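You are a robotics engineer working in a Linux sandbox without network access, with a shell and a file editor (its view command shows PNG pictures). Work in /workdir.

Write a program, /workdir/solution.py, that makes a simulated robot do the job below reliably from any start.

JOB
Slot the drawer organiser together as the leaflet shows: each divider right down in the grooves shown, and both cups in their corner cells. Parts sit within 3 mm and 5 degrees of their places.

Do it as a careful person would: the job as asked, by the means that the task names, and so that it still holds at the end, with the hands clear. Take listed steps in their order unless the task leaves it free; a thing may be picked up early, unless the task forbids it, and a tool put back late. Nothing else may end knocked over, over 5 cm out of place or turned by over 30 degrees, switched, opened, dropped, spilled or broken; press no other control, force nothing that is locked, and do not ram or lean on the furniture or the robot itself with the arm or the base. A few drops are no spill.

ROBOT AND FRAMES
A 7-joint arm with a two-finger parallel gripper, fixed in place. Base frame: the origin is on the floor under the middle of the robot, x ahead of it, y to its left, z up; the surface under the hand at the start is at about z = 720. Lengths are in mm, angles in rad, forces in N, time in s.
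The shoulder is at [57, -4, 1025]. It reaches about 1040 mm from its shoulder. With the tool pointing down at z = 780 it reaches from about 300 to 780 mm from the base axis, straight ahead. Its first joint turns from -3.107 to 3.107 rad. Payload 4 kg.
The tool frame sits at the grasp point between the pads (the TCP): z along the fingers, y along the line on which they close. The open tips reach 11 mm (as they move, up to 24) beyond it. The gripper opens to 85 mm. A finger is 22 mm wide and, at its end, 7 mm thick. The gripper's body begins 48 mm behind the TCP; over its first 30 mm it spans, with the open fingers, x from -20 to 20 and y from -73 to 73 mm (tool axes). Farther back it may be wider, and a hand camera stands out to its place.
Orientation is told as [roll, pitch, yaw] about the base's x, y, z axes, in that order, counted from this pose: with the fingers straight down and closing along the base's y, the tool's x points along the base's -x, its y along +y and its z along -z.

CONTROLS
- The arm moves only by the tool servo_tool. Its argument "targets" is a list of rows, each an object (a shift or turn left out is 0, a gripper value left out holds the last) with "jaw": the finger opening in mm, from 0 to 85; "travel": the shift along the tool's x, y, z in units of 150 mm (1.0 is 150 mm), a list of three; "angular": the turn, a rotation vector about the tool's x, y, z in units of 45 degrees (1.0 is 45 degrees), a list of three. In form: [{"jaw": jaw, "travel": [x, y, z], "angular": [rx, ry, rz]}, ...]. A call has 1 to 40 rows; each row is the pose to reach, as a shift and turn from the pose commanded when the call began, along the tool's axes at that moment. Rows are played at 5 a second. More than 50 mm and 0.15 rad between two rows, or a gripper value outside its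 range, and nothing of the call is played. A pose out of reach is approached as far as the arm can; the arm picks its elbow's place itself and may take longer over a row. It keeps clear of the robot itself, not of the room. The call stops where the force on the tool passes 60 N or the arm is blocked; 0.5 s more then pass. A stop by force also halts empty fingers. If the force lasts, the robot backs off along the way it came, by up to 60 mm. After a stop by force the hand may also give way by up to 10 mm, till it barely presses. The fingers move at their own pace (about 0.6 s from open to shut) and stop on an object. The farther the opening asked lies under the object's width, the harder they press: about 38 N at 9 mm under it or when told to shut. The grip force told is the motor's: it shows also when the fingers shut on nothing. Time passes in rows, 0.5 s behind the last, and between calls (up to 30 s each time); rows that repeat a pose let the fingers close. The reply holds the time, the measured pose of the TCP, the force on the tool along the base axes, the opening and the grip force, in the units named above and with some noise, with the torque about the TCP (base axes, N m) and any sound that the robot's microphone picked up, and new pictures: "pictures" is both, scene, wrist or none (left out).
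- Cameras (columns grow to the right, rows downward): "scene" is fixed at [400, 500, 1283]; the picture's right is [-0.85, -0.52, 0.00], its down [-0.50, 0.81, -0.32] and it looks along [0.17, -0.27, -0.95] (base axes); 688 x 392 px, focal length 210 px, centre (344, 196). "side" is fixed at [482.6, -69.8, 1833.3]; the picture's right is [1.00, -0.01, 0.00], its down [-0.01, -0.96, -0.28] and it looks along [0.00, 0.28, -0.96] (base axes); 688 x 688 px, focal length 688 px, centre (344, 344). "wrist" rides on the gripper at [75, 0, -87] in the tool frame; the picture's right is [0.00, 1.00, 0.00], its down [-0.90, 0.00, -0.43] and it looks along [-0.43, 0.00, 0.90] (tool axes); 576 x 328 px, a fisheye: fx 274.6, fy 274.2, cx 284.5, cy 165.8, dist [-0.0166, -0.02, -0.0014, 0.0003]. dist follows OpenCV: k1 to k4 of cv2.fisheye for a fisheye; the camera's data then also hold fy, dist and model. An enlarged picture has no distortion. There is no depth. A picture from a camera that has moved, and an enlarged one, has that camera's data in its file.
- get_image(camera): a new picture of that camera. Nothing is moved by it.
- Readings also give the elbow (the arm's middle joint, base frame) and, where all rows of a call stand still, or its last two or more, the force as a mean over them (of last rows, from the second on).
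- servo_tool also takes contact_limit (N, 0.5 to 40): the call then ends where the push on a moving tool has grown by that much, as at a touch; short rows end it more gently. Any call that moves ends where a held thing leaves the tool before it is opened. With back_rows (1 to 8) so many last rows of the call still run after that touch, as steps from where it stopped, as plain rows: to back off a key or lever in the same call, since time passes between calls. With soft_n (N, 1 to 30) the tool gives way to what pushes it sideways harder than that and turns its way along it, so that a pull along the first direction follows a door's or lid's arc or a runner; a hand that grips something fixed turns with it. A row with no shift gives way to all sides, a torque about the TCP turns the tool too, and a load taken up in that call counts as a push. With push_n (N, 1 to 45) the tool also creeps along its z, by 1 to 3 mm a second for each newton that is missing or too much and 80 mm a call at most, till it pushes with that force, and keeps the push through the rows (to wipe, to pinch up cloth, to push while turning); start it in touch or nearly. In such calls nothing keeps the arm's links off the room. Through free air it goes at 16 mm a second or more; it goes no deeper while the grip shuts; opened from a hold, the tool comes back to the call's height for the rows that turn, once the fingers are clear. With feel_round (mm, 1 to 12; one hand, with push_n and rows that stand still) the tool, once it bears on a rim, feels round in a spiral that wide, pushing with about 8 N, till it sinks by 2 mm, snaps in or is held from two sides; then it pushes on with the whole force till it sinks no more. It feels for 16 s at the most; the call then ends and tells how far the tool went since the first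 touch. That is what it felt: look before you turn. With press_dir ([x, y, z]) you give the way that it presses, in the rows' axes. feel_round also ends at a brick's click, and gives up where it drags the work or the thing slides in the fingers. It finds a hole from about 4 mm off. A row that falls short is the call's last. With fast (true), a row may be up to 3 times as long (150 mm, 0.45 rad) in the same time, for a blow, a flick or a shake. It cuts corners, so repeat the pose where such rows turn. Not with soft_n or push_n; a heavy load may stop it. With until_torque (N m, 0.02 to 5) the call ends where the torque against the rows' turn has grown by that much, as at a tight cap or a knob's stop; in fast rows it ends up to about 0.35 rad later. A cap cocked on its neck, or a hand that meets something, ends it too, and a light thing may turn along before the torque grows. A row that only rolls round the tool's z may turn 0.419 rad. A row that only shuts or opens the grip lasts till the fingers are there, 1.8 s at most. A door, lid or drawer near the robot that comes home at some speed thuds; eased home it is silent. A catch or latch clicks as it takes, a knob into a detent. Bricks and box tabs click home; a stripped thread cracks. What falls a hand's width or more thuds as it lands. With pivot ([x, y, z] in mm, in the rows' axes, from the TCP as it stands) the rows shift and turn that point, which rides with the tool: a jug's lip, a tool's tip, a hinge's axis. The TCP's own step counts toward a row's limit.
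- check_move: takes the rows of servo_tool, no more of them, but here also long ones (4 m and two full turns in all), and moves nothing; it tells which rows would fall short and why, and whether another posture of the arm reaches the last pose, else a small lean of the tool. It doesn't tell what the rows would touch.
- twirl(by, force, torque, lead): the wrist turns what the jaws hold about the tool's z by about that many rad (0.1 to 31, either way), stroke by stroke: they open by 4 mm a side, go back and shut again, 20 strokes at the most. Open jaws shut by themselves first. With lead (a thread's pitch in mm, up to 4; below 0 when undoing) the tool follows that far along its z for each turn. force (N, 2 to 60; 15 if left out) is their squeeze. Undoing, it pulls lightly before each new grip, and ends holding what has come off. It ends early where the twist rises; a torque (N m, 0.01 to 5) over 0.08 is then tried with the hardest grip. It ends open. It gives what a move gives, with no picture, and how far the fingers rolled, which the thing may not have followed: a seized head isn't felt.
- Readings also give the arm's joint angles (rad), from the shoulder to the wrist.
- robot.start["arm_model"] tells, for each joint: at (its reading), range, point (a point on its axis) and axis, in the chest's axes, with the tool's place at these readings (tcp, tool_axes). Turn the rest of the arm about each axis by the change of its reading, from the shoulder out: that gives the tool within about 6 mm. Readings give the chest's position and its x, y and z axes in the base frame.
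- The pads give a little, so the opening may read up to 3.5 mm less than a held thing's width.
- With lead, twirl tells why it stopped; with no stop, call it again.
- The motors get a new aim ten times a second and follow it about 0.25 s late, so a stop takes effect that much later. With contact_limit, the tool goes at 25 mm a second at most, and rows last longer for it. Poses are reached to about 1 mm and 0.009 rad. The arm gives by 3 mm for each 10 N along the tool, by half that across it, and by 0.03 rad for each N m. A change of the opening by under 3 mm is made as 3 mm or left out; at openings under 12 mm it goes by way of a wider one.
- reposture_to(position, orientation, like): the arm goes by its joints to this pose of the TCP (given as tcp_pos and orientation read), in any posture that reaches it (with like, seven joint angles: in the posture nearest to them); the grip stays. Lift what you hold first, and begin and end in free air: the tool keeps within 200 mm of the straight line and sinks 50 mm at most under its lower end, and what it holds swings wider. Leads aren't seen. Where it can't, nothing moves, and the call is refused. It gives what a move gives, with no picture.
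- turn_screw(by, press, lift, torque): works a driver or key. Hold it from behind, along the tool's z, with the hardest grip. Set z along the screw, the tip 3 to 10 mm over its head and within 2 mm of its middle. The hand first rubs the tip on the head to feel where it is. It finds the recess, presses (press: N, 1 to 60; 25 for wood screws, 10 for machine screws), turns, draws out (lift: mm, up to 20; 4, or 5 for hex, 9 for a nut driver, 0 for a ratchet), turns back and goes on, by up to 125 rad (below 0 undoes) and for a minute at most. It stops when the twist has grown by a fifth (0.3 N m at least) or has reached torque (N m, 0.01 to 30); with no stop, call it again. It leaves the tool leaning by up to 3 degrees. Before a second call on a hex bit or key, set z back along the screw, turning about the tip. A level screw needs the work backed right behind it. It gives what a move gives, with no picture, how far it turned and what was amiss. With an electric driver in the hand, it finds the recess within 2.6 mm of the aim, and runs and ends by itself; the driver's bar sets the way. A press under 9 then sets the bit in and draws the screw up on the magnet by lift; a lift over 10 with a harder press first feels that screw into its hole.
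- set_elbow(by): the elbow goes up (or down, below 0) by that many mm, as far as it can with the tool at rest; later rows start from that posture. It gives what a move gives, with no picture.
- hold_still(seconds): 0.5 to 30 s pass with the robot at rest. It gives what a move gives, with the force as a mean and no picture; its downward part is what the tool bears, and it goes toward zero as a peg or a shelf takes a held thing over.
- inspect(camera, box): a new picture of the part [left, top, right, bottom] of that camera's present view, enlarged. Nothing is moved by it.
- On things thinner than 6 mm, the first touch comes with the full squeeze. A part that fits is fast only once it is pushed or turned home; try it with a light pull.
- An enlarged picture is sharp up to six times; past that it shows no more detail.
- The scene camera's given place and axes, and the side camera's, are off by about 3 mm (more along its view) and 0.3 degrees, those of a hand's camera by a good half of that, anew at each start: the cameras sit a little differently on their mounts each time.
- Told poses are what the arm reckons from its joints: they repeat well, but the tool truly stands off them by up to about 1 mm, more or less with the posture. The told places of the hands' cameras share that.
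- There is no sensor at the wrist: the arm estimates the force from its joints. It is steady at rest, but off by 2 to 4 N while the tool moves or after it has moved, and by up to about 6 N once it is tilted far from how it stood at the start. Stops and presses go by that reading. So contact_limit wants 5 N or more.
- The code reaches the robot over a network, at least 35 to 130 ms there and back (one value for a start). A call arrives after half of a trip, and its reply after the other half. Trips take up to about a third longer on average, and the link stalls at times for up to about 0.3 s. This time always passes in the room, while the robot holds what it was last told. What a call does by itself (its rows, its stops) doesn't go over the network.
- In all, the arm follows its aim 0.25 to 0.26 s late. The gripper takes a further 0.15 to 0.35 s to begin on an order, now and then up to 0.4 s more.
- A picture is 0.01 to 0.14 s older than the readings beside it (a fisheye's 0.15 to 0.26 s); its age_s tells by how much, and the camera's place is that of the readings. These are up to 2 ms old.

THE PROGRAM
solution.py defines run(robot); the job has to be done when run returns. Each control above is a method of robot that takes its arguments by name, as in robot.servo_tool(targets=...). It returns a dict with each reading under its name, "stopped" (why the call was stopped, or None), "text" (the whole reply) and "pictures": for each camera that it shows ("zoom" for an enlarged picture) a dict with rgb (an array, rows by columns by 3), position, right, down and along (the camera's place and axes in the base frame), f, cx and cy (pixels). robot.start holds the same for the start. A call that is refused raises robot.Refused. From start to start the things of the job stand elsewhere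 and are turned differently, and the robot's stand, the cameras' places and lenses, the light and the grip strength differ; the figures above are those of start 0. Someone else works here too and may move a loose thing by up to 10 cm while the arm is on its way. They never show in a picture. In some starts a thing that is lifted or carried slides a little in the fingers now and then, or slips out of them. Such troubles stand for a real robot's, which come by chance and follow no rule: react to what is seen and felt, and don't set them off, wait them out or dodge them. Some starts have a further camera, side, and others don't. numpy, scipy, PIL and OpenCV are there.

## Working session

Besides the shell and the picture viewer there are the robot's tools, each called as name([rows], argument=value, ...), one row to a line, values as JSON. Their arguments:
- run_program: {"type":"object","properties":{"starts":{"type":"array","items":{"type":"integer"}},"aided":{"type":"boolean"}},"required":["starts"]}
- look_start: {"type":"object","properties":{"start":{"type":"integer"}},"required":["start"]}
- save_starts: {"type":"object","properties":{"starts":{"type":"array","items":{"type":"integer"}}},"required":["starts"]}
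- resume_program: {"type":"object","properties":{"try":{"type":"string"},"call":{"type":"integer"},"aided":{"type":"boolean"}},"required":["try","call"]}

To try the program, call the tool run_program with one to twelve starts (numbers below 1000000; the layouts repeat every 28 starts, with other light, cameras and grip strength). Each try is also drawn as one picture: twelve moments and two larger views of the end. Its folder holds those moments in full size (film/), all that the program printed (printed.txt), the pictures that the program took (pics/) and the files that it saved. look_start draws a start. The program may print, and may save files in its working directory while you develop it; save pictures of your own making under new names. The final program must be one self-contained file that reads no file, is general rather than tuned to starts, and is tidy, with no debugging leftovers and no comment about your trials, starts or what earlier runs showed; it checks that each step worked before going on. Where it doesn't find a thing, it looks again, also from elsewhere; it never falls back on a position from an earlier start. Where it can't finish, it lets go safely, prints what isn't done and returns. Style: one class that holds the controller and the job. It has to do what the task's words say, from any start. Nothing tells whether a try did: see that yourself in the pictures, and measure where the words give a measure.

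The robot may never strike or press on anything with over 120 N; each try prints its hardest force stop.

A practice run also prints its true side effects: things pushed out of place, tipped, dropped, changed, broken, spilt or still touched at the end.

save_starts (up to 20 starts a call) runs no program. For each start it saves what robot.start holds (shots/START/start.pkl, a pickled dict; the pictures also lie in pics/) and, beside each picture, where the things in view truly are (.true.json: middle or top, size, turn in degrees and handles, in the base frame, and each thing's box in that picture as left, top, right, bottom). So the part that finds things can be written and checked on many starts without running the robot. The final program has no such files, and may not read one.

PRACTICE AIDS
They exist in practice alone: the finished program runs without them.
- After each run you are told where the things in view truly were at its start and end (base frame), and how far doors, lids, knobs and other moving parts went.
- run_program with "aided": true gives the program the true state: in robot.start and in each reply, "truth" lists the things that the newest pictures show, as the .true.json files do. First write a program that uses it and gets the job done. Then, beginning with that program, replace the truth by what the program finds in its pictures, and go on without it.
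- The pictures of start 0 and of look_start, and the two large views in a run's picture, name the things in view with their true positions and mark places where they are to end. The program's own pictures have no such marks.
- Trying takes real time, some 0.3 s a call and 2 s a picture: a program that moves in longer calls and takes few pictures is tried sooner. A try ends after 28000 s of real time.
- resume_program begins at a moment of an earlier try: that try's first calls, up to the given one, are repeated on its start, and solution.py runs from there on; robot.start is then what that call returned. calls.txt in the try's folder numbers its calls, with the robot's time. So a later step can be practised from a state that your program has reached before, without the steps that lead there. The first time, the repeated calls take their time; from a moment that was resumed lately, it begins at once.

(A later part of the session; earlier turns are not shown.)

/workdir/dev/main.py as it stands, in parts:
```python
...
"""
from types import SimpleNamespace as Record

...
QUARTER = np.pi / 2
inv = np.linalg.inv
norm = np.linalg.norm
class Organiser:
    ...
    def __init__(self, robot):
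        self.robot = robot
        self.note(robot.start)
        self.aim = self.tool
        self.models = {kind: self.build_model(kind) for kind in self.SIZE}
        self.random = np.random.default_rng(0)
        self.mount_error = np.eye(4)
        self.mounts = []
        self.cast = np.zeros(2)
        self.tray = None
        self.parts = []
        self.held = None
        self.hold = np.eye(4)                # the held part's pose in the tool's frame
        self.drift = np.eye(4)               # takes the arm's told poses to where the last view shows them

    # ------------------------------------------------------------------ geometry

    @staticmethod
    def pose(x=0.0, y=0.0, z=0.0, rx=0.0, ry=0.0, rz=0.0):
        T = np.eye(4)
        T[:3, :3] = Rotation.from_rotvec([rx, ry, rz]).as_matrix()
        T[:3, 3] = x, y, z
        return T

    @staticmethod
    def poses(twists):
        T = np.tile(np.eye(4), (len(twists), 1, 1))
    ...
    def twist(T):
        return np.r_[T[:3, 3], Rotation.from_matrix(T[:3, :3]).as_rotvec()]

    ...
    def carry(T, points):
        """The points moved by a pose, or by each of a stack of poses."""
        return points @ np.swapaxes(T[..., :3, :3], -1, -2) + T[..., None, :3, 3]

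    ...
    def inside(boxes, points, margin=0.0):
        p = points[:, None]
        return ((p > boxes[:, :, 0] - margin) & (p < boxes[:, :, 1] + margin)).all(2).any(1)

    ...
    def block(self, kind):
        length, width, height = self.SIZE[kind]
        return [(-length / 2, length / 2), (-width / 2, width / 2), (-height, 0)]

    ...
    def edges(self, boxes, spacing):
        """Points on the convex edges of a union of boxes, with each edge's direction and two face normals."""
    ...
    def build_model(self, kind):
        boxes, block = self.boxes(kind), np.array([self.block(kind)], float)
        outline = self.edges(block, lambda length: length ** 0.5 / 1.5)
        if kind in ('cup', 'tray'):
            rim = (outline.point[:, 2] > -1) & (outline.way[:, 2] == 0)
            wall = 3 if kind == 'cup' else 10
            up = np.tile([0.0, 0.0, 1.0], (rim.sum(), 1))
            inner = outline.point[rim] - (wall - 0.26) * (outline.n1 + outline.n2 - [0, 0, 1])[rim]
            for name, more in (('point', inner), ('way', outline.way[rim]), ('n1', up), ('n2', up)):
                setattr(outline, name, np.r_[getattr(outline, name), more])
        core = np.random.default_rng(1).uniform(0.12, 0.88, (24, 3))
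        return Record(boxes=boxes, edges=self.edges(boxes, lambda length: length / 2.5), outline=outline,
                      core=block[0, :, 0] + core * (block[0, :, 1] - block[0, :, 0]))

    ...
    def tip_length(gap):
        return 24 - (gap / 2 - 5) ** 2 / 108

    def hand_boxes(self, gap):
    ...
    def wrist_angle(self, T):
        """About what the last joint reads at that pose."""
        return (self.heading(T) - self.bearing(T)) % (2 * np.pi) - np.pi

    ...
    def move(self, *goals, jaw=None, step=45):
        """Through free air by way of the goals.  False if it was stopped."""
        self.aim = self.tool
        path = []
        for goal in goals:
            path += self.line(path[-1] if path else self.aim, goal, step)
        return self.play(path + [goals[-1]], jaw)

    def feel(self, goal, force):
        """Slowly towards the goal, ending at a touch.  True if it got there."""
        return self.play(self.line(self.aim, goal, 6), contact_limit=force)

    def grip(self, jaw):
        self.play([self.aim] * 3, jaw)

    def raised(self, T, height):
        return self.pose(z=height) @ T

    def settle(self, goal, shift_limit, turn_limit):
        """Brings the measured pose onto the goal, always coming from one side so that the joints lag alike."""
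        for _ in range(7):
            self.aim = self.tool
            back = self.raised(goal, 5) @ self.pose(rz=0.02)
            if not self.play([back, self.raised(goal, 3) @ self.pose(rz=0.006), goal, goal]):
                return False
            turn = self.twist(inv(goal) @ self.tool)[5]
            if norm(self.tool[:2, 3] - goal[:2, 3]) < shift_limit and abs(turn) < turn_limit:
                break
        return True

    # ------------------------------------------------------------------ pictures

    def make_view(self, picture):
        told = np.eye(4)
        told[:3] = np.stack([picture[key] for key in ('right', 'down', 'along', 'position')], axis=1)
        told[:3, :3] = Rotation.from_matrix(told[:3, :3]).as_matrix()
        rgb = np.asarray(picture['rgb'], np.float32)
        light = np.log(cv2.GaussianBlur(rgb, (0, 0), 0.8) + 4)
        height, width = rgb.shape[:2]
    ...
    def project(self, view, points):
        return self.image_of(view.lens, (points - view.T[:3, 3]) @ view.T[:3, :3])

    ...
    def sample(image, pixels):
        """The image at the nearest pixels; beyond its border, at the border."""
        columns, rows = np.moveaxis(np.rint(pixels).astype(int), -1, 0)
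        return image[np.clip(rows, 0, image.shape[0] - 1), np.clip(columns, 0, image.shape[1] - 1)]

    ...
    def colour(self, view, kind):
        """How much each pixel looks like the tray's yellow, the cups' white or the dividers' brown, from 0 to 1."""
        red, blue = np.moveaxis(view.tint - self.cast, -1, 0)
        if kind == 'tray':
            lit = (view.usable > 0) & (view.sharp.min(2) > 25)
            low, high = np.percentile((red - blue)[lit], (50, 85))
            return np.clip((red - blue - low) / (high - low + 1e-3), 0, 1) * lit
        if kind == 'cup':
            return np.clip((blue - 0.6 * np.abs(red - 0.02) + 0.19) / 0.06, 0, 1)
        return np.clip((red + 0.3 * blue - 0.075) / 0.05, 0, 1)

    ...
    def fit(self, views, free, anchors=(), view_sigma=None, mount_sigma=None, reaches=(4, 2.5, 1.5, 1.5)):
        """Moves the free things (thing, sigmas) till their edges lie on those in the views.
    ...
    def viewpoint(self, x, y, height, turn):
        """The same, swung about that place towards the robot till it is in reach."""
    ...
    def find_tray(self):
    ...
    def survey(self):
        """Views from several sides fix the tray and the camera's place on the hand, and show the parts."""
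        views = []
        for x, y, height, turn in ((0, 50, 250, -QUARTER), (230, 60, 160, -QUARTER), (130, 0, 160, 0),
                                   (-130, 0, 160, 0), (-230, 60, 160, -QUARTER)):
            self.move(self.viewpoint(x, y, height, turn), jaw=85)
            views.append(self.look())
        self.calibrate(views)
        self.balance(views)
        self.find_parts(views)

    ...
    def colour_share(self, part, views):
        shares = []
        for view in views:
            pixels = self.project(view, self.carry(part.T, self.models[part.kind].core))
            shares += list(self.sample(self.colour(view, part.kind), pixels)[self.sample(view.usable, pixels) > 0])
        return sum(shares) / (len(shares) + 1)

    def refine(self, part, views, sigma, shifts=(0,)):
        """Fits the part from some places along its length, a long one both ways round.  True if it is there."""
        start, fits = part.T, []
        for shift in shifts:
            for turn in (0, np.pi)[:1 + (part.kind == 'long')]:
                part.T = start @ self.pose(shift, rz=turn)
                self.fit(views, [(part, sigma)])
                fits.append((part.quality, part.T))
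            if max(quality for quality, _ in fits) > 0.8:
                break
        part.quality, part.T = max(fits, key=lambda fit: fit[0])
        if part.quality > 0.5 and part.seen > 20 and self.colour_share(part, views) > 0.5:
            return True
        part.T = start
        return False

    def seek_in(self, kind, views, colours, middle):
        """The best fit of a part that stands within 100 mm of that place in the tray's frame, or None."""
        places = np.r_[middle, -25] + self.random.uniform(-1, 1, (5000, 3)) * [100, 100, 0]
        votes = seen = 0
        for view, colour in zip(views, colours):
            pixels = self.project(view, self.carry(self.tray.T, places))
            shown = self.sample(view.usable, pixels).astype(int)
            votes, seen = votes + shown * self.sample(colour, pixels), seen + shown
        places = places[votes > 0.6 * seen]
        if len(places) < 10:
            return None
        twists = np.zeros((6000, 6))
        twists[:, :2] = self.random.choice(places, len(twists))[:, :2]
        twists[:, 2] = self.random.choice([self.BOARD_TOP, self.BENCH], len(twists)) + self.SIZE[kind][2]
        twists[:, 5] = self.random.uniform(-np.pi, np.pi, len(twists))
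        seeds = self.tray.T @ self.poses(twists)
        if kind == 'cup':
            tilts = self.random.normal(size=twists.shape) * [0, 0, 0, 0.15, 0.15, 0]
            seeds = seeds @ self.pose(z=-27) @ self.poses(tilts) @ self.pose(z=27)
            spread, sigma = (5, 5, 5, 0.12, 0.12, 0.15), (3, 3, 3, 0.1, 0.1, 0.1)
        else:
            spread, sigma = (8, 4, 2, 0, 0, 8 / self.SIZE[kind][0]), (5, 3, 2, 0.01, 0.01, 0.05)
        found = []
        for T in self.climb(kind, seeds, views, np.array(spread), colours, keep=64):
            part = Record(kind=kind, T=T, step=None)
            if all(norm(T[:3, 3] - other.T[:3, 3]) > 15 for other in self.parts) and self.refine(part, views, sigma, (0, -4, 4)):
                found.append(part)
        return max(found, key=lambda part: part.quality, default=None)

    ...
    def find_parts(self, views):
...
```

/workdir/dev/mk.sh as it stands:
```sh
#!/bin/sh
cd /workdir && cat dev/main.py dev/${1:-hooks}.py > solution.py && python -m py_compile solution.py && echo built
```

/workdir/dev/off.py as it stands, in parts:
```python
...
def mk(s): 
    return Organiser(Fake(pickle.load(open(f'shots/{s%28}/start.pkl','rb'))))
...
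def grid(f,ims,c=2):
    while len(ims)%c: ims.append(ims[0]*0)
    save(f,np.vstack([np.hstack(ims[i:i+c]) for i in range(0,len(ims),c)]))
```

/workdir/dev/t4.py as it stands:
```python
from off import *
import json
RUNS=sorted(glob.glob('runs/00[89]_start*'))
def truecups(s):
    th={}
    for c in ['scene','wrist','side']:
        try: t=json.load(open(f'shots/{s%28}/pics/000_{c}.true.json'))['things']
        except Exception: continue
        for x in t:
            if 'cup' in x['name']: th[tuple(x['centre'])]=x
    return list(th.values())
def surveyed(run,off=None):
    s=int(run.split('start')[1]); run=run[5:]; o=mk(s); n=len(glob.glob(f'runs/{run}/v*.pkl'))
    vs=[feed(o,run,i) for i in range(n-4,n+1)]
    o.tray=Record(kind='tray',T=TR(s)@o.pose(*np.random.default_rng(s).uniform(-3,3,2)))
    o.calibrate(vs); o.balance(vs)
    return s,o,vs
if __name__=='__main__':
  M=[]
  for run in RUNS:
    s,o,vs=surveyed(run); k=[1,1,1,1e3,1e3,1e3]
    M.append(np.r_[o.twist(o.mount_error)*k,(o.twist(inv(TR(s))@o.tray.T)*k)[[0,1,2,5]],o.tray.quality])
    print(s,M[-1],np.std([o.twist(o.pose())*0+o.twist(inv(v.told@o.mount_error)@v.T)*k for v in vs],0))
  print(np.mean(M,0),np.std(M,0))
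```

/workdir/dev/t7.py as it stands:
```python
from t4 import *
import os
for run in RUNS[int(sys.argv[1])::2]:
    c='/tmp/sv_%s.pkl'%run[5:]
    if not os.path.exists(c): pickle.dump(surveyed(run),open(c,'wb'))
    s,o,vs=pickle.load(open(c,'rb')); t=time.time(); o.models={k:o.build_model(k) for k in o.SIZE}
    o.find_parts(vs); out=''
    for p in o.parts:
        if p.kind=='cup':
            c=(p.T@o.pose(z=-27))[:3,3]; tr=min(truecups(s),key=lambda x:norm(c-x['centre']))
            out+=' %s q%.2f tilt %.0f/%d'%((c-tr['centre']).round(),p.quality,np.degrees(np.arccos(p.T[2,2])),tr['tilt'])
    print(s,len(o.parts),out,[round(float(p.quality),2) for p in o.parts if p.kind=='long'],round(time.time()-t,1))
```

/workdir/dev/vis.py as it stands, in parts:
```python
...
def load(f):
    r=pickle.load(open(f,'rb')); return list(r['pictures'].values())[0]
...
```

```bash
cd /workdir && cat > dev/t8.py <<'EOF'
from t4 import *
ims=[]
for r in ('008_start9','009_start132','009_start127'):
    s,o,vs=pickle.load(open('/tmp/sv_%s.pkl'%r,'rb')); v=vs[1]
    a=np.asarray(v.lens['rgb']); c=o.colour(v,'cup'); b=o.colour(v,'short')
    ims+=[a[:230],np.uint8(np.dstack([b,c,c])*255)[:230]]
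    for v in vs[:3]:
      for c in truecups(s):
        q=o.project(v,o.carry(o.pose(*c['centre']),np.random.uniform(-15,15,(50,3)))); 
        if o.sample(v.usable,q).all(): print(s,c['centre'],(o.sample(v.tint,q)-o.cast).mean(0),o.sample(v.sharp,q).mean(0),o.cast)
grid('v/a.png',ims)
EOF
python dev/t8.py
```

```text
9 [224.0, 608.0, 754.0] [ 0.05 -0.07] [176.82 177.12 168.22] [-0.05  0.02]
9 [779.0, 66.0, 759.0] [ 0.07 -0.13] [131.88 129.53 117.21] [-0.05  0.02]
9 [779.0, 66.0, 759.0] [ 0.09 -0.15] [81.96 79.31 70.54] [-0.05  0.02]
9 [779.0, 66.0, 759.0] [ 0.08 -0.17] [139.43 135.59 117.16] [-0.05  0.02]
132 [335.0, 626.0, 759.0] [ 0.05 -0.12] [159.88 160.07 155.6 ] [-0.05  0.08]
132 [796.0, 83.0, 759.0] [ 0.08 -0.15] [124.95 121.85 115.01] [-0.05  0.08]
132 [796.0, 83.0, 759.0] [ 0.09 -0.18] [96.7  93.65 86.08] [-0.05  0.08]
132 [796.0, 83.0, 759.0] [ 0.08 -0.14] [134.78 130.75 123.18] [-0.05  0.08]
127 [353.0, 607.0, 759.0] [ 0.05 -0.11] [103.6  120.49 119.24] [-0.2  0.1]
127 [934.0, 78.0, 754.0] [ 0.06 -0.11] [125.48 145.32 145.18] [-0.2  0.1]
127 [934.0, 78.0, 754.0] [ 0.06 -0.11] [121.52 140.34 139.74] [-0.2  0.1]
127 [934.0, 78.0, 754.0] [ 0.07 -0.15] [132.03 150.55 142.6 ] [-0.2  0.1]
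```

View /workdir/v/a.png

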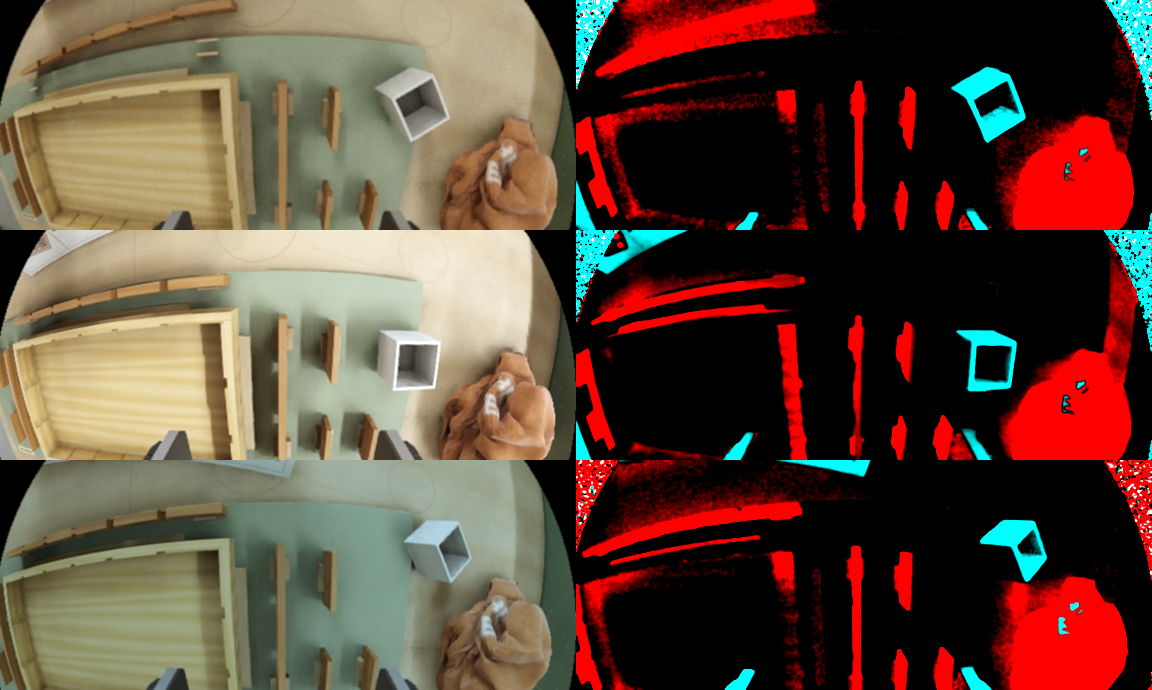

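```bash
cd /workdir && python - <<'EOF'
s=open('dev/main.py').read()
old=s[s.index("        core = np.random.default_rng(1)"):s.index("    @staticmethod\n    def tip_length")]
new='''        core = block[0, :, 0] + np.random.default_rng(1).uniform(0.12, 0.88, (24, 3)) * self.SIZE[kind]
        if kind == 'cup':
            core = inner + 1.5 * (inner / np.abs(inner).max(1, keepdims=True))
        return Record(boxes=boxes, edges=self.edges(boxes, lambda length: length / 2.5), outline=outline, core=core)

'''
s=s.replace(old,new)
s=s.replace("            return np.clip((blue - 0.6 * np.abs(red - 0.02) + 0.19) / 0.06, 0, 1)\n",
"            return cv2.dilate(np.clip((blue - 0.6 * np.abs(red - 0.02) + 0.19) / 0.06, 0, 1), np.ones((3, 3), np.uint8))\n")
s=s.replace('''            votes, seen = votes + shown * self.sample(colour, pixels), seen + shown
''','''            filled = cv2.dilate(colour, np.ones((31, 31) if kind == 'cup' else (3, 3), np.uint8))
            votes, seen = votes + shown * self.sample(filled, pixels), seen + shown
''')
s=s.replace("if part.quality > 0.5 and part.seen > 20","if part.quality > (0.6 if part.kind == 'cup' else 0.48) and part.seen > 20")
open('dev/main.py','w').write(s)
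EOF
export OMP_NUM_THREADS=1 OPENBLAS_NUM_THREADS=1; python dev/t7.py 0 & python dev/t7.py 1; wait
```

```text
1 11  [ 0. -0. -1.] q0.92 tilt 0/0 [1. 1. 0.] q0.84 tilt 1/0 [0.77, 0.67] 5.1
112 11  [-0. -0.  1.] q0.69 tilt 16/15 [ 1. -1. -1.] q0.73 tilt 1/0 [0.69, 0.6] 6.4
119 11  [0. 0. 0.] q0.83 tilt 0/0 [ 1. -1. -1.] q0.83 tilt 18/18 [0.79, 0.66] 4.8
123 11  [-0. -0. -0.] q0.96 tilt 1/0 [ 2. -0. -1.] q0.84 tilt 16/16 [0.7, 0.68] 4.5
130 11  [-0.  1. -1.] q0.94 tilt 1/0 [-0. -0. -0.] q0.83 tilt 0/0 [0.69, 0.7] 4.9
134 11  [ 2. -0.  1.] q0.81 tilt 1/0 [ 2. -0. -1.] q0.73 tilt 18/17 [0.56, 0.6] 13.9
137 11  [ 0.  0. -1.] q0.93 tilt 0/0 [ 1. -1. -0.] q0.95 tilt 0/0 [0.76, 0.73] 4.4
9 11  [0. 0. 1.] q0.82 tilt 14/14 [ 1. -1. -1.] q0.78 tilt 1/0 [0.65, 0.65] 14.1
118 11  [-0.  0. -0.] q0.74 tilt 0/0 [ 2. -0. -0.] q0.78 tilt 15/15 [0.71, 0.65] 6.3
122 11  [-0.  2.  0.] q0.81 tilt 2/0 [-0.  1. -1.] q0.84 tilt 0/0 [0.79, 0.68] 4.6
127 11  [-0.  0. -0.] q0.86 tilt 0/0 [ 2. -2. -2.] q0.80 tilt 13/13 [0.66, 0.62] 5.5
132 11  [-1.  2. -0.] q0.90 tilt 0/0 [ 1.  2. -0.] q0.80 tilt 0/0 [0.81, 0.71] 5.5
135 11  [-1.  1. -1.] q0.90 tilt 1/0 [ 2.  0. -0.] q0.84 tilt 15/15 [0.78, 0.64] 4.7
139 11  [-0. -0. -0.] q0.91 tilt 0/0 [ 0. -1. -0.] q0.83 tilt 1/0 [0.74, 0.63] 4.3
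```

```bash
cd /workdir && python - <<'EOF'
s=open('dev/main.py').read()
old=s[s.index("    def settle(self, goal"):s.index("    # ------------------------------------------------------------------ pictures")]
new='''    def lowest(self, T):
        """The height of the lowest point of the hand and its load, with the tool at that pose."""
        points = self.corners([(-11, 11), (-self.gap / 2 - 7, self.gap / 2 + 7), (0, 24)])
        if self.held:
            points = np.r_[points, self.carry(self.hold, self.corners(self.block(self.held.kind)))]
        return self.carry(T, points)[:, 2].min()

    def travel(self, goal, jaw=None):
        """Up, across above the kit, and down to the goal.  False if it was stopped."""
        start = self.tool
        if norm(goal[:2, 3] - start[:2, 3]) < 12 and norm(self.twist(inv(start) @ goal)[3:]) < 0.2:
            return self.move(goal, jaw=jaw, step=20)
        rise, drop = (max(self.RIM + 32 - self.lowest(T), 0) for T in (start, goal))
        if rise > 1 and not self.move(self.raised(start, rise), step=25):
            return False
        return self.move(self.raised(goal, drop), *[goal] * (drop > 0), jaw=jaw, step=30 if self.held else 45)

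    def told(self, T):
        """The pose to ask of the arm for the tool to stand at T as the views show things."""
        return inv(self.drift) @ T

'''
s=s.replace(old,new)
s=s.replace("((0, 50, 250, -QUARTER), (230, 60, 160, -QUARTER), (130, 0, 160, 0),\n                                   (-130, 0, 160, 0), (-230, 60, 160, -QUARTER))",
 "((0, 50, 250, -QUARTER), (230, 60, 160, -QUARTER), (130, 0, 160, np.pi),\n                                   (-130, 0, 160, np.pi), (-230, 60, 160, -QUARTER))")
s+='''
    def observe(self):
        """A new view, brought onto the tray where it shows enough of it."""
        view = self.look()
        expected = view.T
        if self.held:
            self.held.T = view.tool @ self.hold
        self.fit([view], [], [self.tray], view_sigma=(0.5, 0.5, 0.5, 0.001, 0.001, 0.001))
        if self.tray.quality < 0.4 or self.tray.seen < 120:
            view.T = expected
        self.drift = view.T @ inv(expected)
        self.aim = self.tool = view.tool
        return view

    def search(self, kind):
        """Looks again for a part, first round the place where one went missing, then all over the kit."""
        x, y = self.missed
        for places in ([(x - 50, y), (x + 50, y)], [(-300, 40), (0, 40), (300, 40)], [(300, -90), (0, -90), (-300, -90)]):
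            views = []
            for px, py in places:
                self.travel(self.viewpoint(np.clip(px, -430, 380), np.clip(py, -150, 60), 170, -QUARTER), jaw=85)
                views.append(self.observe())
            if self.seek(kind, views, self.missed):
                return
        raise RuntimeError(f'no {kind} was found')

    def forget(self, part):
        self.missed = (inv(self.tray.T) @ part.T)[:2, 3]
        self.parts = [other for other in self.parts if other is not part]

    # ------------------------------------------------------------------ planning

    def seat(self, step):
        """The pose of a step's part when it is home, shifted as its loose neighbours stand."""
        def planned(kind, x, y, turn):
            return self.tray.T @ self.pose(x, y, self.FLOOR + self.SIZE[kind][2], rz=turn)

        T, shifts = planned(*step), []
        block = np.array([self.block(step[0])])
        for thing in [self.tray] + [part for part in self.parts if part.step]:
            points = self.models[thing.kind].edges.point
            ideal = self.carry(planned(*thing.step) if thing is not self.tray else thing.T, points)
            touching = self.inside(block, self.carry(inv(T), ideal), 2.5)
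            if touching.any():
                shifts.append((self.carry(thing.T, points) - ideal)[touching].mean(0))
        return self.pose(*np.clip(np.mean(shifts, axis=0)[:2], -0.6, 0.6)) @ T

    def turns(self, kind):
        """The turns about the vertical that leave a part as it was."""
        return {'long': (0,), 'cup': (0, QUARTER, np.pi, -QUARTER)}.get(kind, (0, np.pi))

    def clearance(self, T, gap, but):
        """How near the hand comes to the board, the tray or any other part."""
        boxes = self.hand_boxes(gap)
        points = np.concatenate([self.carry(inv(T) @ thing.T, self.models[thing.kind].edges.point)
                                 for thing in [self.tray] + self.parts if thing is not but])
        points = points[norm(points, axis=1) < 170][:, None]
        apart = norm(np.maximum(np.maximum(boxes[:, :, 0] - points, points - boxes[:, :, 1]), 0), axis=2)
        lowest = self.carry(T, np.concatenate([self.corners(box) for box in boxes]))[:, 2].min()
        return min(apart.min(initial=99), lowest - self.RIM - self.BOARD_TOP)

    def effort(self, T):
        """How awkward the pose is for the arm, counting the way up from it."""
        stretch = max(self.stretch(T), self.stretch(self.raised(T, 50)))
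        if stretch > self.ARM_LENGTH or abs(self.wrist_angle(T)) > 2.75:
            return np.inf
        return 0.2 * self.wrist_angle(T) ** 2 + (max(stretch - 690, 400 - stretch, 0) / 30) ** 2

    def placing(self, step, hold):
        """The effort of putting a part that is held so into its seat, and the seat, turned to suit the arm."""
        seat = self.seat(step)
        choices = [seat @ self.pose(rz=turn) for turn in self.turns(step[0])]
        return min(((self.effort(T @ inv(hold)), T) for T in choices), key=lambda choice: choice[0])

    def opening(self, kind):
        return self.SIZE[kind][1] + (20 if kind == 'cup' else 13)

    def plan_grasp(self, part, step):
        """The tool's pose in the part's frame for the grip that best suits the arm and the room, or None."""
        kind = part.kind
        shifts = {'long': (0, -25, 25, -50, 50), 'cross': (12, 0), 'short': (0, -10, 10), 'cup': (0,)}[kind]
        leans = np.radians(np.arange(-60, 61, 4) if kind == 'cup' else np.arange(-28, 29, 4))
        choices = []
        for turn, shift, lean in product(self.turns('cup' if kind == 'cup' else 'short'), shifts, leans):
            final = kind != 'cup' or abs(lean) < 0.15
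            for depth in ((21, 15, 11) if kind != 'cup' else (11,) if final else (30,)):
                grasp = (self.pose(rz=turn) @ self.pose(z=11 * abs(np.sin(lean)) - depth) @ self.DOWN
                         @ self.pose(shift, ry=lean) @ self.pose(z=-self.tip_length(self.SIZE[kind][1])))
                cost = self.effort(part.T @ grasp) + 6 * abs(lean) + abs(shift - shifts[0]) / 25
                cost += 3 * (not final) + (21 - depth) / 5 * (kind != 'cup')
                choices.append((cost, grasp, final))
        best = np.inf, None
        for cost, grasp, final in sorted(choices, key=lambda choice: choice[0]):
            if cost >= best[0]:
                break
            room = self.clearance(part.T @ grasp, self.opening(kind), part)
            cost += max(4 - room, 0) ** 2 / 2 + (self.placing(step, inv(grasp))[0] if final else 0)
            if room > 0.5 and cost < best[0]:
                best = cost, grasp
        return best[1]

    # ------------------------------------------------------------------ handling

    def holding(self):
        """True while the fingers stand apart by the held part's thickness; else the part counts as lost."""
        if self.held and not -4 < self.gap - self.SIZE[self.held.kind][1] < 2.5:
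            self.held.T = self.tool @ self.hold
            self.forget(self.held)
            self.held = None
        return self.held is not None

    def pick(self, step):
        """Takes the nearest part for the step, after a close look at it."""
        kind, seat = step[0], self.seat(step)
        loose = [part for part in self.parts if part.kind == kind and not part.step]
        if not loose:
            return self.search(kind)
        plans = [(part, self.plan_grasp(part, step)) for part in loose]
        plans = [(part, grasp) for part, grasp in plans if grasp is not None]
        if not plans:
            raise RuntimeError(f'there is no way to grip a {kind}')
        part, grasp = min(plans, key=lambda plan: norm(plan[0].T[:3, 3] - seat[:3, 3]) + 1000 * (1 + plan[1][2, 2]))
        above = self.pose(z=50 if kind == 'cup' else 42)
        sigma = (3, 3, 2, 0.05, 0.05, 0.1) if kind == 'cup' else (2, 2, 0.3, 0.003, 0.003, 0.03)
        for _ in range(3):
            goal = self.told(part.T @ above @ grasp)
            if not self.travel(goal, jaw=self.opening(kind)):
                return
            if not self.refine(part, [self.observe()], sigma, (0, -4, 4)):
                return self.forget(part)
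            grasp = self.plan_grasp(part, step)
            if grasp is None:
                return
            change = self.twist(inv(goal) @ self.told(part.T @ above @ grasp))
            if norm(change[:3]) < 8 and norm(change[3:]) < 0.12:
                break
        else:
            return
        top = self.told(part.T @ above @ grasp)
        if self.move(top) and self.feel(self.told(part.T @ grasp), 10):
            self.grip(max(self.SIZE[kind][1] - 10, 0))
            self.held, self.hold = part, inv(self.drift @ self.tool) @ part.T
            self.hold[1, 3] = 0
            if self.holding():
                self.move(self.raised(self.tool, 18), step=6)
                return
            self.grip(self.opening(kind))
        self.move(top, step=15)

    def sight_held(self):
        """Measures how the part sits in the fingers, and how the loose dividers stand.  False if it is not seen."""
        view, part = self.observe(), self.held
        tool = self.drift @ view.tool
        part.T = tool @ self.hold
        sigma = (3, 0.5, 1.5, 0.003, 0.03, 0.003) if part.kind != 'cup' else (3, 3, 3, 0.05, 0.05, 0.02)
        if not self.refine(part, [view], sigma, (0, -3, 3, -6, 6, -10, 10)):
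            return False
        self.hold = inv(tool) @ part.T
        self.fit([view], [(other, (0.2, 0.2, 0.02, 1e-4, 1e-4, 0.001)) for other in self.parts if other.step])
        return True

    def slanted(self, seat, depth, along=0.0, across=0.0, rise=0.0):
        """The tool's pose that puts the held part's leading corner so deep under the rim, its other end higher by rise."""
        length, _, height = self.SIZE[self.held.kind]
        end = -1 if (inv(self.tray.T) @ seat @ self.pose(1))[1, 3] ** 2 > (inv(self.tray.T) @ seat)[1, 3] ** 2 else 1
        corner = self.pose(end * length / 2, 0, -height)
        return self.told(seat @ self.pose(end * along, across, -self.FLOOR - depth) @ corner
                         @ self.pose(ry=end * np.arcsin(rise / length)) @ inv(corner) @ inv(self.hold))

    def heights(self, part, seat):
        """How far the part's lower corners stand above their places."""
        corners = self.corners(self.block(part.kind))
        return (self.carry(part.T, corners) - self.carry(seat, corners))[corners[:, 2] < 0, 2]

    def insert(self, step):
        """Lowers one end into its groove, then the other, pushes the part home and lets go.  False if it caught."""
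        kind = step[0]
        rise = {'long': 10, 'cross': 9, 'short': 7, 'cup': 3}[kind]
        depth = -28
        for _ in range(5):
            goal = self.slanted(self.placing(step, self.hold)[1], depth, -1, 0, rise)
            if not (self.travel(goal) and self.holding() and self.sight_held()):
                return False
            seat = self.placing(step, self.hold)[1]
            change = self.twist(inv(self.tool) @ self.slanted(seat, depth, -1, 0, rise))
            if depth == -4 and norm(change[:3]) < 1.5 and norm(change[3:]) < 0.02:
                break
            depth = -4
        else:
            return False
        shake = ((0.8, 0), (1.2, 1.1), (1.3, 1.1), (1.6, -1.1), (1.7, -1.1), (2.4, 0))
        path = [self.slanted(seat, depth, -1, across, rise) for depth, across in ((-2.5, 0), (-1, 0), *shake, (3.5, 0))]
        path += [self.slanted(seat, 3.5, 0.7, 0, rise)] * 2
        path += [self.slanted(seat, 3.5, 0.7, across, 3.5 - depth) for depth, across in ((-1.5, 0), *shake)]
        path += [self.slanted(seat, 5, 0.3), self.slanted(seat, 8)]
        entered = (self.play(path, contact_limit=25) and self.holding() and self.sight_held()
                   and self.heights(self.held, seat).max() < -self.FLOOR - 3.5)
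        if entered and self.push_home(seat):
            self.let_go()
            return True
        if self.holding():
            self.move(self.raised(self.tool, self.RIM + 10 - self.lowest(self.tool)), step=6)
        return False

    def push_home(self, seat):
        """Pushes the held part down to the floor, rocking it a little where it catches on the way."""
        for _ in range(3):
            self.feel(self.slanted(seat, -self.FLOOR + 3), 12)
            if not self.holding():
                return False
            left = self.heights(Record(kind=self.held.kind, T=self.drift @ self.tool @ self.hold), seat).mean()
            if left < 2:
                return True
            depth = -self.FLOOR - left + 1
            self.play([self.slanted(seat, depth, along, across) for along, across in
                       ((1.2, 0), (-1.2, 0), (0, 1.2), (0, -1.2), (0, 0)) for _ in range(2)], contact_limit=25)
        return False

    def let_go(self):
        self.held.T = self.drift @ self.tool @ self.hold
        width, self.held = self.SIZE[self.held.kind][1], None
        self.grip(width + 10)
        self.move(self.raised(self.tool, self.RIM + 25 - self.lowest(self.tool)), step=12)

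    def set_down(self):
        """Stands the held part on a free spot of the board, to take it anew."""
        part, choices = self.held, []
        for x, y, turn in product((-345, 345), (-55, 0, 55, -100, 100), np.arange(24) * np.pi / 12):
            T = self.tray.T @ self.pose(x, y, self.BOARD_TOP + self.SIZE[part.kind][2], rz=turn)
            if all(norm(T[:2, 3] - other.T[:2, 3]) > 90 for other in self.parts if other is not part):
                choices.append((self.effort(T @ inv(self.hold)) + self.effort(T @ self.DOWN) + abs(y + 55) / 100, T))
        for cost, T in sorted(choices, key=lambda choice: choice[0]):
            if cost < np.inf and self.clearance(T @ inv(self.hold), self.opening(part.kind), part) > 3:
                break
        else:
            raise RuntimeError('there is no free spot on the board')
        if self.travel(self.told(self.raised(T, 25) @ inv(self.hold))) and self.holding() and self.sight_held():
            self.move(self.told(self.raised(T, 12) @ inv(self.hold)), step=10)
            self.feel(self.told(self.raised(T, -2) @ inv(self.hold)), 8)
            self.let_go()

    def seated(self, part, step):
        """Looks at a part that was let go; if it is home, it counts as placed."""
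        _, x, y, _ = step
        self.travel(self.viewpoint(x - 45 * (part.kind != 'long'), y / 2, 100, -QUARTER), jaw=85)
        view, seat = self.observe(), self.seat(step)
        if not self.refine(part, [view], (1, 0.7, 2, 0.01, 0.02, 0.01)):
            self.forget(part)
            return False
        if np.abs(self.heights(part, seat)).max() < 2 and norm(part.T[:2, 3] - seat[:2, 3]) < 2.5:
            part.step = step
        return part.step is not None

    # ------------------------------------------------------------------ the job

    def carry_out(self, step):
        for _ in range(16):
            part = self.held
            if not self.holding():
                self.pick(step)
            elif part.kind == 'cup' and self.hold[2, 2] > -0.97:
                self.set_down()
            elif self.insert(step) and self.seated(part, step):
                return
        raise RuntimeError(f'a {step[0]} would not go into its place')

    def work(self):
        self.find_tray()
        self.survey()
        for step in self.PLAN:
            self.carry_out(step)
        self.travel(self.viewpoint(0, 0, 200, -QUARTER))
'''
s=s.replace("from types import SimpleNamespace as Record","from itertools import product\nfrom types import SimpleNamespace as Record")
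s=s.replace("        self.held = None\n        self.hold = np.eye(4) ","        self.missed = (0, 0)                 # where a part last went missing, in the tray's frame\n        self.held = None\n        self.hold = np.eye(4) ")
open('dev/main.py','w').write(s)
EOF
cat > dev/hooks.py <<'EOF'


# ---- dev hooks ----
import pickle, time, traceback
np.set_printoptions(suppress=True, linewidth=200, precision=2)
LOG = open('log.txt', 'w')
def log(*a): print(*a, file=LOG, flush=True)
def say(*a): print(*a); log(*a)
def fmt(t): return '[%.1f %.1f %.1f | %.1f %.1f %.2f]' % (*t[:3], *np.degrees(t[3:]))
class Counter:
    def __init__(s, r): s.r = r; s.n = 0; s.start = r.start; s.Refused = r.Refused
    def __getattr__(s, k):
        f = getattr(s.r, k)
        def g(**kw): s.n += 1; return f(**kw)
        return g
class Dev(Organiser):
    n = 0
    def rel(self, T): return fmt(self.twist(inv(self.tray.T) @ T)) if self.tray else fmt(self.twist(T))
    def look(self):
        v = super().look(); self.n += 1; v.n = self.n
        pickle.dump(dict(pic=v.lens, tool=self.tool, gap=self.gap, mount=self.mount_error, mounts=self.mounts, cast=self.cast, tray=self.tray, parts=self.parts,
                         held=self.held, hold=self.hold, joints=self.reply['joint angles']), open('v%03d.pkl' % self.n, 'wb'))
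        return v
    def observe(self):
        v = super().observe()
        log('  view', v.n, 'call', self.robot.n, 'tool', self.rel(v.tool @ self.DOWN), 'trayq %.2f/%d' % (self.tray.quality, self.tray.seen), 'drift', fmt(self.twist(inv(v.tool) @ self.drift @ v.tool)))
        return v
    def play(self, path, jaw=None, **o):
        ok = super().play(path, jaw, **o); r = self.reply
        e = self.twist(inv(path[-1]) @ self.tool)
        if not ok or o or norm(e[:3]) > 1.5 or norm(e[3:]) > 0.02:
            log('    play', self.robot.n, len(path), o, 'stop:', r['stopped'], 'F', r['wrist_force'], 'gap', r['finger_gap'], 'err', fmt(e), 'q', np.round(r['joint angles'], 1) if not o else '')
        if r['stopped'] and not o: say('STOP', self.robot.n, r['stopped'])
        if 'sound' in r['text'] or 'heard' in r['text']: say('SOUND', self.robot.n, [l for l in r['text'].split('\n') if 'sound' in l or 'heard' in l])
        return ok
    def refine(self, part, views, sigma, shifts=(0,)):
        ok = super().refine(part, views, sigma, shifts)
        if len(views) == 1: log('    refine', part.kind, ok, 'q %.2f/%d col %.2f' % (part.quality, part.seen, self.colour_share(part, views)), self.rel(part.T))
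        return ok
    def sight_held(self):
        old = self.hold; ok = super().sight_held(); log('    hold', ok, 'change', fmt(self.twist(inv(old) @ self.hold)), 'now', fmt(self.twist(self.DOWN @ self.hold)))
        if not ok: say('HELD NOT SEEN', self.n)
        return ok
    def pick(self, step):
        log('pick', step, 'call', self.robot.n); super().pick(step); log('  picked', bool(self.held), self.gap, fmt(self.twist(self.DOWN @ self.hold)))
        if not self.held: say('NOPICK', step[:3], self.n)
    def forget(self, part): say('FORGET', part.kind, self.rel(part.T), 'view', self.n, 'call', self.robot.n); super().forget(part)
    def insert(self, step):
        log('insert', step, 'call', self.robot.n); ok = super().insert(step)
        if not ok: say('NOINSERT', step[:3], 'view', self.n, 'call', self.robot.n)
        return ok
    def set_down(self): say('setdown', self.robot.n); super().set_down()
    def seek(self, kind, views, near):
        p = super().seek(kind, views, near); log('seek', kind, near, p and (self.rel(p.T), round(p.quality, 2))); return p
    def seated(self, part, step):
        ok = super().seated(part, step); log('  seated', ok, self.heights(part, self.seat(step)))
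        if not ok: say('NOTSEATED', step[:3], self.n)
        return ok
    def survey(self):
        super().survey(); log('tray', self.twist(self.tray.T), round(self.tray.quality, 2), 'mount', self.twist(self.mount_error) * [1, 1, 1, 1e3, 1e3, 1e3], 'cast', self.cast)
        log(' '.join('%s%.2f' % (p.kind[0], p.quality) for p in self.parts), len(self.parts))
def run(robot):
    o = Dev(Counter(robot)); t = time.time()
    try: o.work()
    except Exception: say(traceback.format_exc()[-600:])
    say('placed', sum(bool(p.step) for p in o.parts), 'views', o.n, 'real', round(time.time() - t))
EOF
cat > dev/t9.py <<'EOF'
from t4 import *
for run in RUNS[int(sys.argv[1])::2]:
    s,o0,vs=pickle.load(open('/tmp/sv_%s.pkl'%run[5:],'rb')); o=mk(s); o.__dict__.update({k:v for k,v in o0.__dict__.items() if k!='models'})
    o.find_parts(vs); t=time.time(); out=[]
    for p in o.parts:
        step=[x for x in o.PLAN if x[0]==p.kind][0]; g=o.plan_grasp(p,step)
        if g is None: out.append('NONE '+p.kind+rel(o,p.T)); continue
        lean=np.degrees(np.arccos(-g[2,2])); room=o.clearance(p.T@g,o.opening(p.kind),p)
        if lean>1 or room<4 or p.kind=='cup' or abs(g[0,3])>13: out.append('%s%s lean %.0f tilt %.0f g%s room %.1f str %.0f wa %.1f'%(p.kind,(inv(o.tray.T)@p.T)[:2,3].round(),lean,np.degrees(np.arccos(-(p.T@g)[2,2])),g[:3,3].round(),room,o.stretch(p.T@g),o.wrist_angle(p.T@g)))
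    print(s,round(time.time()-t,1),*out,sep='\n   ')
EOF
export OMP_NUM_THREADS=1 OPENBLAS_NUM_THREADS=1; python dev/t9.py 0 > /tmp/a0 & python dev/t9.py 1 > /tmp/a1; wait; cat /tmp/a0 /tmp/a1; dev/mk.sh
```

```text
1
   0.3
   cup[-351.   97.] lean 0 tilt 0 g[0. 0. 9.] room 47.0 str 694 wa 0.6
   cup[345.  60.] lean 4 tilt 4 g[ 0.  1. 10.] room 20.8 str 687 wa 0.6
112
   0.3
   short[280.  60.] lean 4 tilt 4 g[-2.  0.  4.] room 18.0 str 699 wa 0.7
   cup[-431.   81.] lean 0 tilt 16 g[0. 0. 9.] room 29.2 str 660 wa -0.7
   cup[363. 109.] lean 24 tilt 25 g[ 0. -8. -7.] room 22.6 str 700 wa 0.6
119
   0.3
   short[280.  60.] lean 4 tilt 4 g[-2.  0.  4.] room 18.1 str 694 wa 0.5
   cup[-386.   55.] lean 4 tilt 4 g[-1.  0. 10.] room 47.6 str 698 wa 0.4
   cup[427. 122.] lean 52 tilt 34 g[  0. -16.  -9.] room 23.0 str 705 wa -0.7
123
   0.3
   long[  0. 134.] lean 8 tilt 8 g[-3.  0. 10.] room 4.5 str 714 wa -1.4
   short[280.  59.] lean 16 tilt 16 g[-7.  0.  5.] room 17.7 str 691 wa 0.6
   short[335. -56.] lean 4 tilt 4 g[-2.  0.  4.] room 18.8 str 694 wa 0.8
   cup[-360.  119.] lean 4 tilt 5 g[-1.  0. 10.] room 39.6 str 700 wa -0.2
   NONE cup[426.7 107.6 1.3 | -13.0 11.7 -83.77]
130
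   0.3
   long[ -0. 134.] lean 4 tilt 4 g[-2.  0. 10.] room 4.5 str 715 wa -1.4
   short[280.  60.] lean 16 tilt 16 g[-7.  0.  5.] room 4.5 str 690 wa 0.6
   short[335. -55.] lean 4 tilt 4 g[-2.  0.  4.] room 18.9 str 693 wa 0.8
   cup[-360.   70.] lean 4 tilt 4 g[-1.  0. 10.] room 35.1 str 658 wa 0.3
   cup[345.  60.] lean 24 tilt 24 g[ 0.  8. -7.] room 12.3 str 700 wa 0.7
134
   0.3
   short[-280.   60.] lean 8 tilt 8 g[-13.   0.   4.] room 4.6 str 624 wa -0.4
   short[280.  60.] lean 4 tilt 4 g[-2.  0.  4.] room 18.1 str 694 wa 0.5
   NONE long[-1.6 168.1 -17.6 | -0.3 1.0 -177.92]
   cup[-345.   75.] lean 4 tilt 5 g[ 1.  0. 10.] room 21.7 str 690 wa 0.1
   cup[427. 100.] lean 36 tilt 40 g[-12.   0.  -7.] room 7.5 str 707 wa 0.4
137
   0.3
   short[280.  60.] lean 8 tilt 8 g[-3.  0.  4.] room 17.9 str 688 wa 0.6
   cup[-337.  114.] lean 0 tilt 0 g[0. 0. 9.] room 17.8 str 668 wa -0.6
   cup[369.  93.] lean 20 tilt 20 g[ 0.  7. -8.] room 26.8 str 701 wa 0.4
9
   0.3
   cup[-418.   74.] lean 0 tilt 14 g[0. 0. 9.] room 33.3 str 676 wa 0.1
   cup[365.  81.] lean 4 tilt 5 g[ 0. -1. 10.] room 46.3 str 701 wa -0.3
118
   0.3
   short[280.  60.] lean 12 tilt 12 g[-5.  0.  5.] room 17.7 str 703 wa 0.7
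   short[335. -55.] lean 4 tilt 4 g[-2.  0.  4.] room 18.6 str 696 wa 0.9
   cup[-381.   78.] lean 0 tilt 0 g[0. 0. 9.] room 47.7 str 632 wa -0.6
   cup[431.  91.] lean 60 tilt 62 g[-17.   0. -11.] room 8.3 str 709 wa 0.5
122
   0.3
   long[ -0. 134.] lean 0 tilt 0 g[0. 0. 3.] room 2.5 str 660 wa -1.5
   cup[-420.  111.] lean 8 tilt 10 g[ 3.  0. 10.] room 35.4 str 687 wa -0.5
   cup[345.  60.] lean 4 tilt 4 g[-1.  0. 10.] room 20.9 str 689 wa 0.6
127
   0.3
   long[ -0. 134.] lean 4 tilt 4 g[-2.  0. 10.] room 4.3 str 716 wa -1.4
   short[280.  60.] lean 16 tilt 16 g[-7.  0.  5.] room 17.6 str 690 wa 0.6
   short[335. -55.] lean 4 tilt 4 g[-2.  0.  4.] room 18.5 str 693 wa 0.8
   cup[-370.   64.] lean 4 tilt 4 g[-1.  0. 10.] room 41.7 str 655 wa -0.3
   cup[424. 101.] lean 44 tilt 35 g[  0. -14.  -8.] room 16.7 str 691 wa -0.3
132
   0.3
   cup[-347.  115.] lean 0 tilt 0 g[0. 0. 9.] room 38.1 str 690 wa 0.0
   cup[364.  57.] lean 8 tilt 8 g[-3.  0. 10.] room 37.5 str 710 wa 0.7
135
   0.3
   cup[-377.   95.] lean 0 tilt 1 g[0. 0. 9.] room 47.1 str 613 wa 0.0
   cup[429. 108.] lean 44 tilt 46 g[-14.   0.  -8.] room 8.8 str 707 wa 0.6
139
   0.3
   cup[-380.   75.] lean 0 tilt 0 g[0. 0. 9.] room 47.4 str 688 wa 0.2
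   cup[354. 102.] lean 8 tilt 8 g[-3.  0. 10.] room 32.5 str 700 wa 0.2
built
```

run_program(starts=[113], aided=true)

```text
start 113: the program ran to its end; ended at 29 s after 15 calls; force stops 0; side effects: none; picture: runs/010_start113/film.png
truly, at the start (base frame, mm): long divider middle [368.0, 241.0, 752.0], turned -45.0 degrees; cross divider middle [302.0, 497.0, 752.0], turned -45.0 degrees; square cup middle [285.0, 653.0, 759.0], turned 108.0 degrees; long divider middle [558.0, 431.0, 752.0], turned -45.0 degrees; cross divider middle [624.0, 175.0, 752.0], turned -45.0 degrees; square cup middle [750.0, 134.0, 759.0], turned -45.0 degrees; short divider middle [308.0, 576.0, 752.0], turned -45.0 degrees; short divider middle [226.0, 495.0, 752.0], turned -45.0 degrees; short divider middle [704.0, 180.0, 752.0], turned -45.0 degrees; short divider middle [622.0, 99.0, 752.0], turned -45.0 degrees; short divider middle [661.0, 60.0, 752.0], turned -45.0 degrees; bamboo drawer tray middle [463.0, 336.0, 754.0], turned -45.0 degrees; organiser kit board middle [463.0, 336.0, 732.0], turned -45.0 degrees
truly, at the end (base frame, mm): long divider middle [368.0, 241.0, 752.0], turned -45.0 degrees; cross divider middle [302.0, 497.0, 752.0], turned -45.0 degrees; square cup middle [285.0, 653.0, 759.0], turned 108.0 degrees; long divider middle [558.0, 431.0, 752.0], turned -45.0 degrees; cross divider middle [624.0, 175.0, 752.0], turned -45.0 degrees; square cup middle [750.0, 134.0, 759.0], turned -45.0 degrees; short divider middle [308.0, 576.0, 752.0], turned -45.0 degrees; short divider middle [226.0, 495.0, 752.0], turned -45.0 degrees; short divider middle [704.0, 180.0, 752.0], turned -45.0 degrees; short divider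 middle [622.0, 99.0, 752.0], turned -45.0 degrees; short divider middle [661.0, 60.0, 752.0], turned -45.0 degrees; bamboo drawer tray middle [463.0, 336.0, 754.0], turned -45.0 degrees; organiser kit board middle [463.0, 336.0, 732.0], turned -45.0 degrees; organiser leaflet middle [704.0, 540.0, 853.0], turned -46.0 degrees
); super().pick(step); log('  picked', bool(self.held), self.gap, fmt(self.twist(self.DOWN @ self.hold)))
                                             ~~~~~~~~~~~~^^^^^^
  File "solution.py", line 779, in pick
    if not self.travel(goal, jaw=self.opening(kind)):
           ~~~~~~~~~~~^^^^^^^^^^^^^^^^^^^^^^^^^^^^^^
  File "solution.py", line 268, in travel
    return self.move(self.raised(goal, drop), *[goal] * (drop > 0), jaw=jaw, step=30 if self.held else 45)
                                               ~~~~~~~^~~~~~~~~~~~
TypeError: can't multiply sequence by non-int of type 'numpy.bool'

placed 0 views 7 real 27
```

```bash
cd /workdir && python - <<'EOF'
s=open('dev/main.py').read()
s=s.replace("""        return self.move(self.raised(goal, drop), *[goal] * (drop > 0), jaw=jaw, step=30 if self.held else 45)""",
"""        goals = [self.raised(goal, drop), goal] if drop > 1 else [goal]
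        return self.move(*goals, jaw=jaw, step=30 if self.held else 45)""")
open('dev/main.py','w').write(s)
EOF
dev/mk.sh; wc -l dev/main.py
```

```text
built
925 dev/main.py
```

run_program(starts=[113], aided=true)

```text
start 113: the program ran to its end; ended at 431 s after 286 calls; force stops 0; side effects: organiser cross1 is still touched; picture: runs/011_start113/film.png
truly, at the start (base frame, mm): long divider middle [368.0, 241.0, 752.0], turned -45.0 degrees; cross divider middle [302.0, 497.0, 752.0], turned -45.0 degrees; square cup middle [285.0, 653.0, 759.0], turned 108.0 degrees; long divider middle [558.0, 431.0, 752.0], turned -45.0 degrees; cross divider middle [624.0, 175.0, 752.0], turned -45.0 degrees; square cup middle [750.0, 134.0, 759.0], turned -45.0 degrees; short divider middle [308.0, 576.0, 752.0], turned -45.0 degrees; short divider middle [226.0, 495.0, 752.0], turned -45.0 degrees; short divider middle [704.0, 180.0, 752.0], turned -45.0 degrees; short divider middle [622.0, 99.0, 752.0], turned -45.0 degrees; short divider middle [661.0, 60.0, 752.0], turned -45.0 degrees; bamboo drawer tray middle [463.0, 336.0, 754.0], turned -45.0 degrees; organiser kit board middle [463.0, 336.0, 732.0], turned -45.0 degrees
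truly, at the end (base frame, mm): long divider middle [438.0, 311.0, 757.0], turned -45.0 degrees; cross divider middle [504.0, 219.0, 812.0], turned -45.0 degrees; square cup middle [285.0, 652.0, 759.0], turned 108.0 degrees; long divider middle [484.0, 358.0, 757.0], turned -45.0 degrees; cross divider middle [497.0, 299.0, 757.0], turned -45.0 degrees; square cup middle [748.0, 132.0, 759.0], turned -45.0 degrees; short divider middle [307.0, 575.0, 752.0], turned -45.0 degrees; short divider middle [226.0, 494.0, 752.0], turned -45.0 degrees; short divider middle [702.0, 178.0, 752.0], turned -45.0 degrees; short divider middle [621.0, 97.0, 752.0], turned -45.0 degrees; short divider middle [659.0, 58.0, 752.0], turned -45.0 degrees; bamboo drawer tray middle [461.0, 334.0, 754.0], turned -45.0 degrees; organiser kit board middle [462.0, 334.0, 732.0], turned -45.0 degrees; organiser leaflet middle [704.0, 540.0, 853.0], turned -46.0 degrees
NOINSERT ('cross', 50.2, 0) view 21 call 67
NOINSERT ('cross', 50.2, 0) view 26 call 78
NOINSERT ('cross', 50.2, 0) view 29 call 85
NOINSERT ('cross', 112.1, 0) view 39 call 115
NOINSERT ('cross', 112.1, 0) view 42 call 122
NOINSERT ('cross', 112.1, 0) view 48 call 135
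NOINSERT ('cross', 112.1, 0) view 51 call 148
NOINSERT ('cross', 112.1, 0) view 54 call 155
NOINSERT ('cross', 112.1, 0) view 57 call 162
NOINSERT ('cross', 112.1, 0) view 62 call 172
NOINSERT ('cross', 112.1, 0) view 65 call 185
NOINSERT ('cross', 112.1, 0) view 71 call 204
NOINSERT ('cross', 112.1, 0) view 77 call 223
NOINSERT ('cross', 112.1, 0) view 82 call 233
NOINSERT ('cross', 112.1, 0) view 87 call 243
NOINSERT ('cross', 112.1, 0) view 90 call 256
NOINSERT ('cross', 112.1, 0) view 95 call 273
NOINSERT ('cross', 112.1, 0) view 98 call 286
Traceback (most recent call last):
  File "solution.py", line 989, in run
    try: o.work()
         ~~~~~~^^
  File "solution.py", line 924, in work
    self.carry_out(step)
    ~~~~~~~~~~~~~~^^^^^^
  File "solution.py", line 918, in carry_out
    raise RuntimeError(f'a {step[0]} would not go into its place')
RuntimeError: a cross would not go into its place

placed 3 views 98 real 354
```

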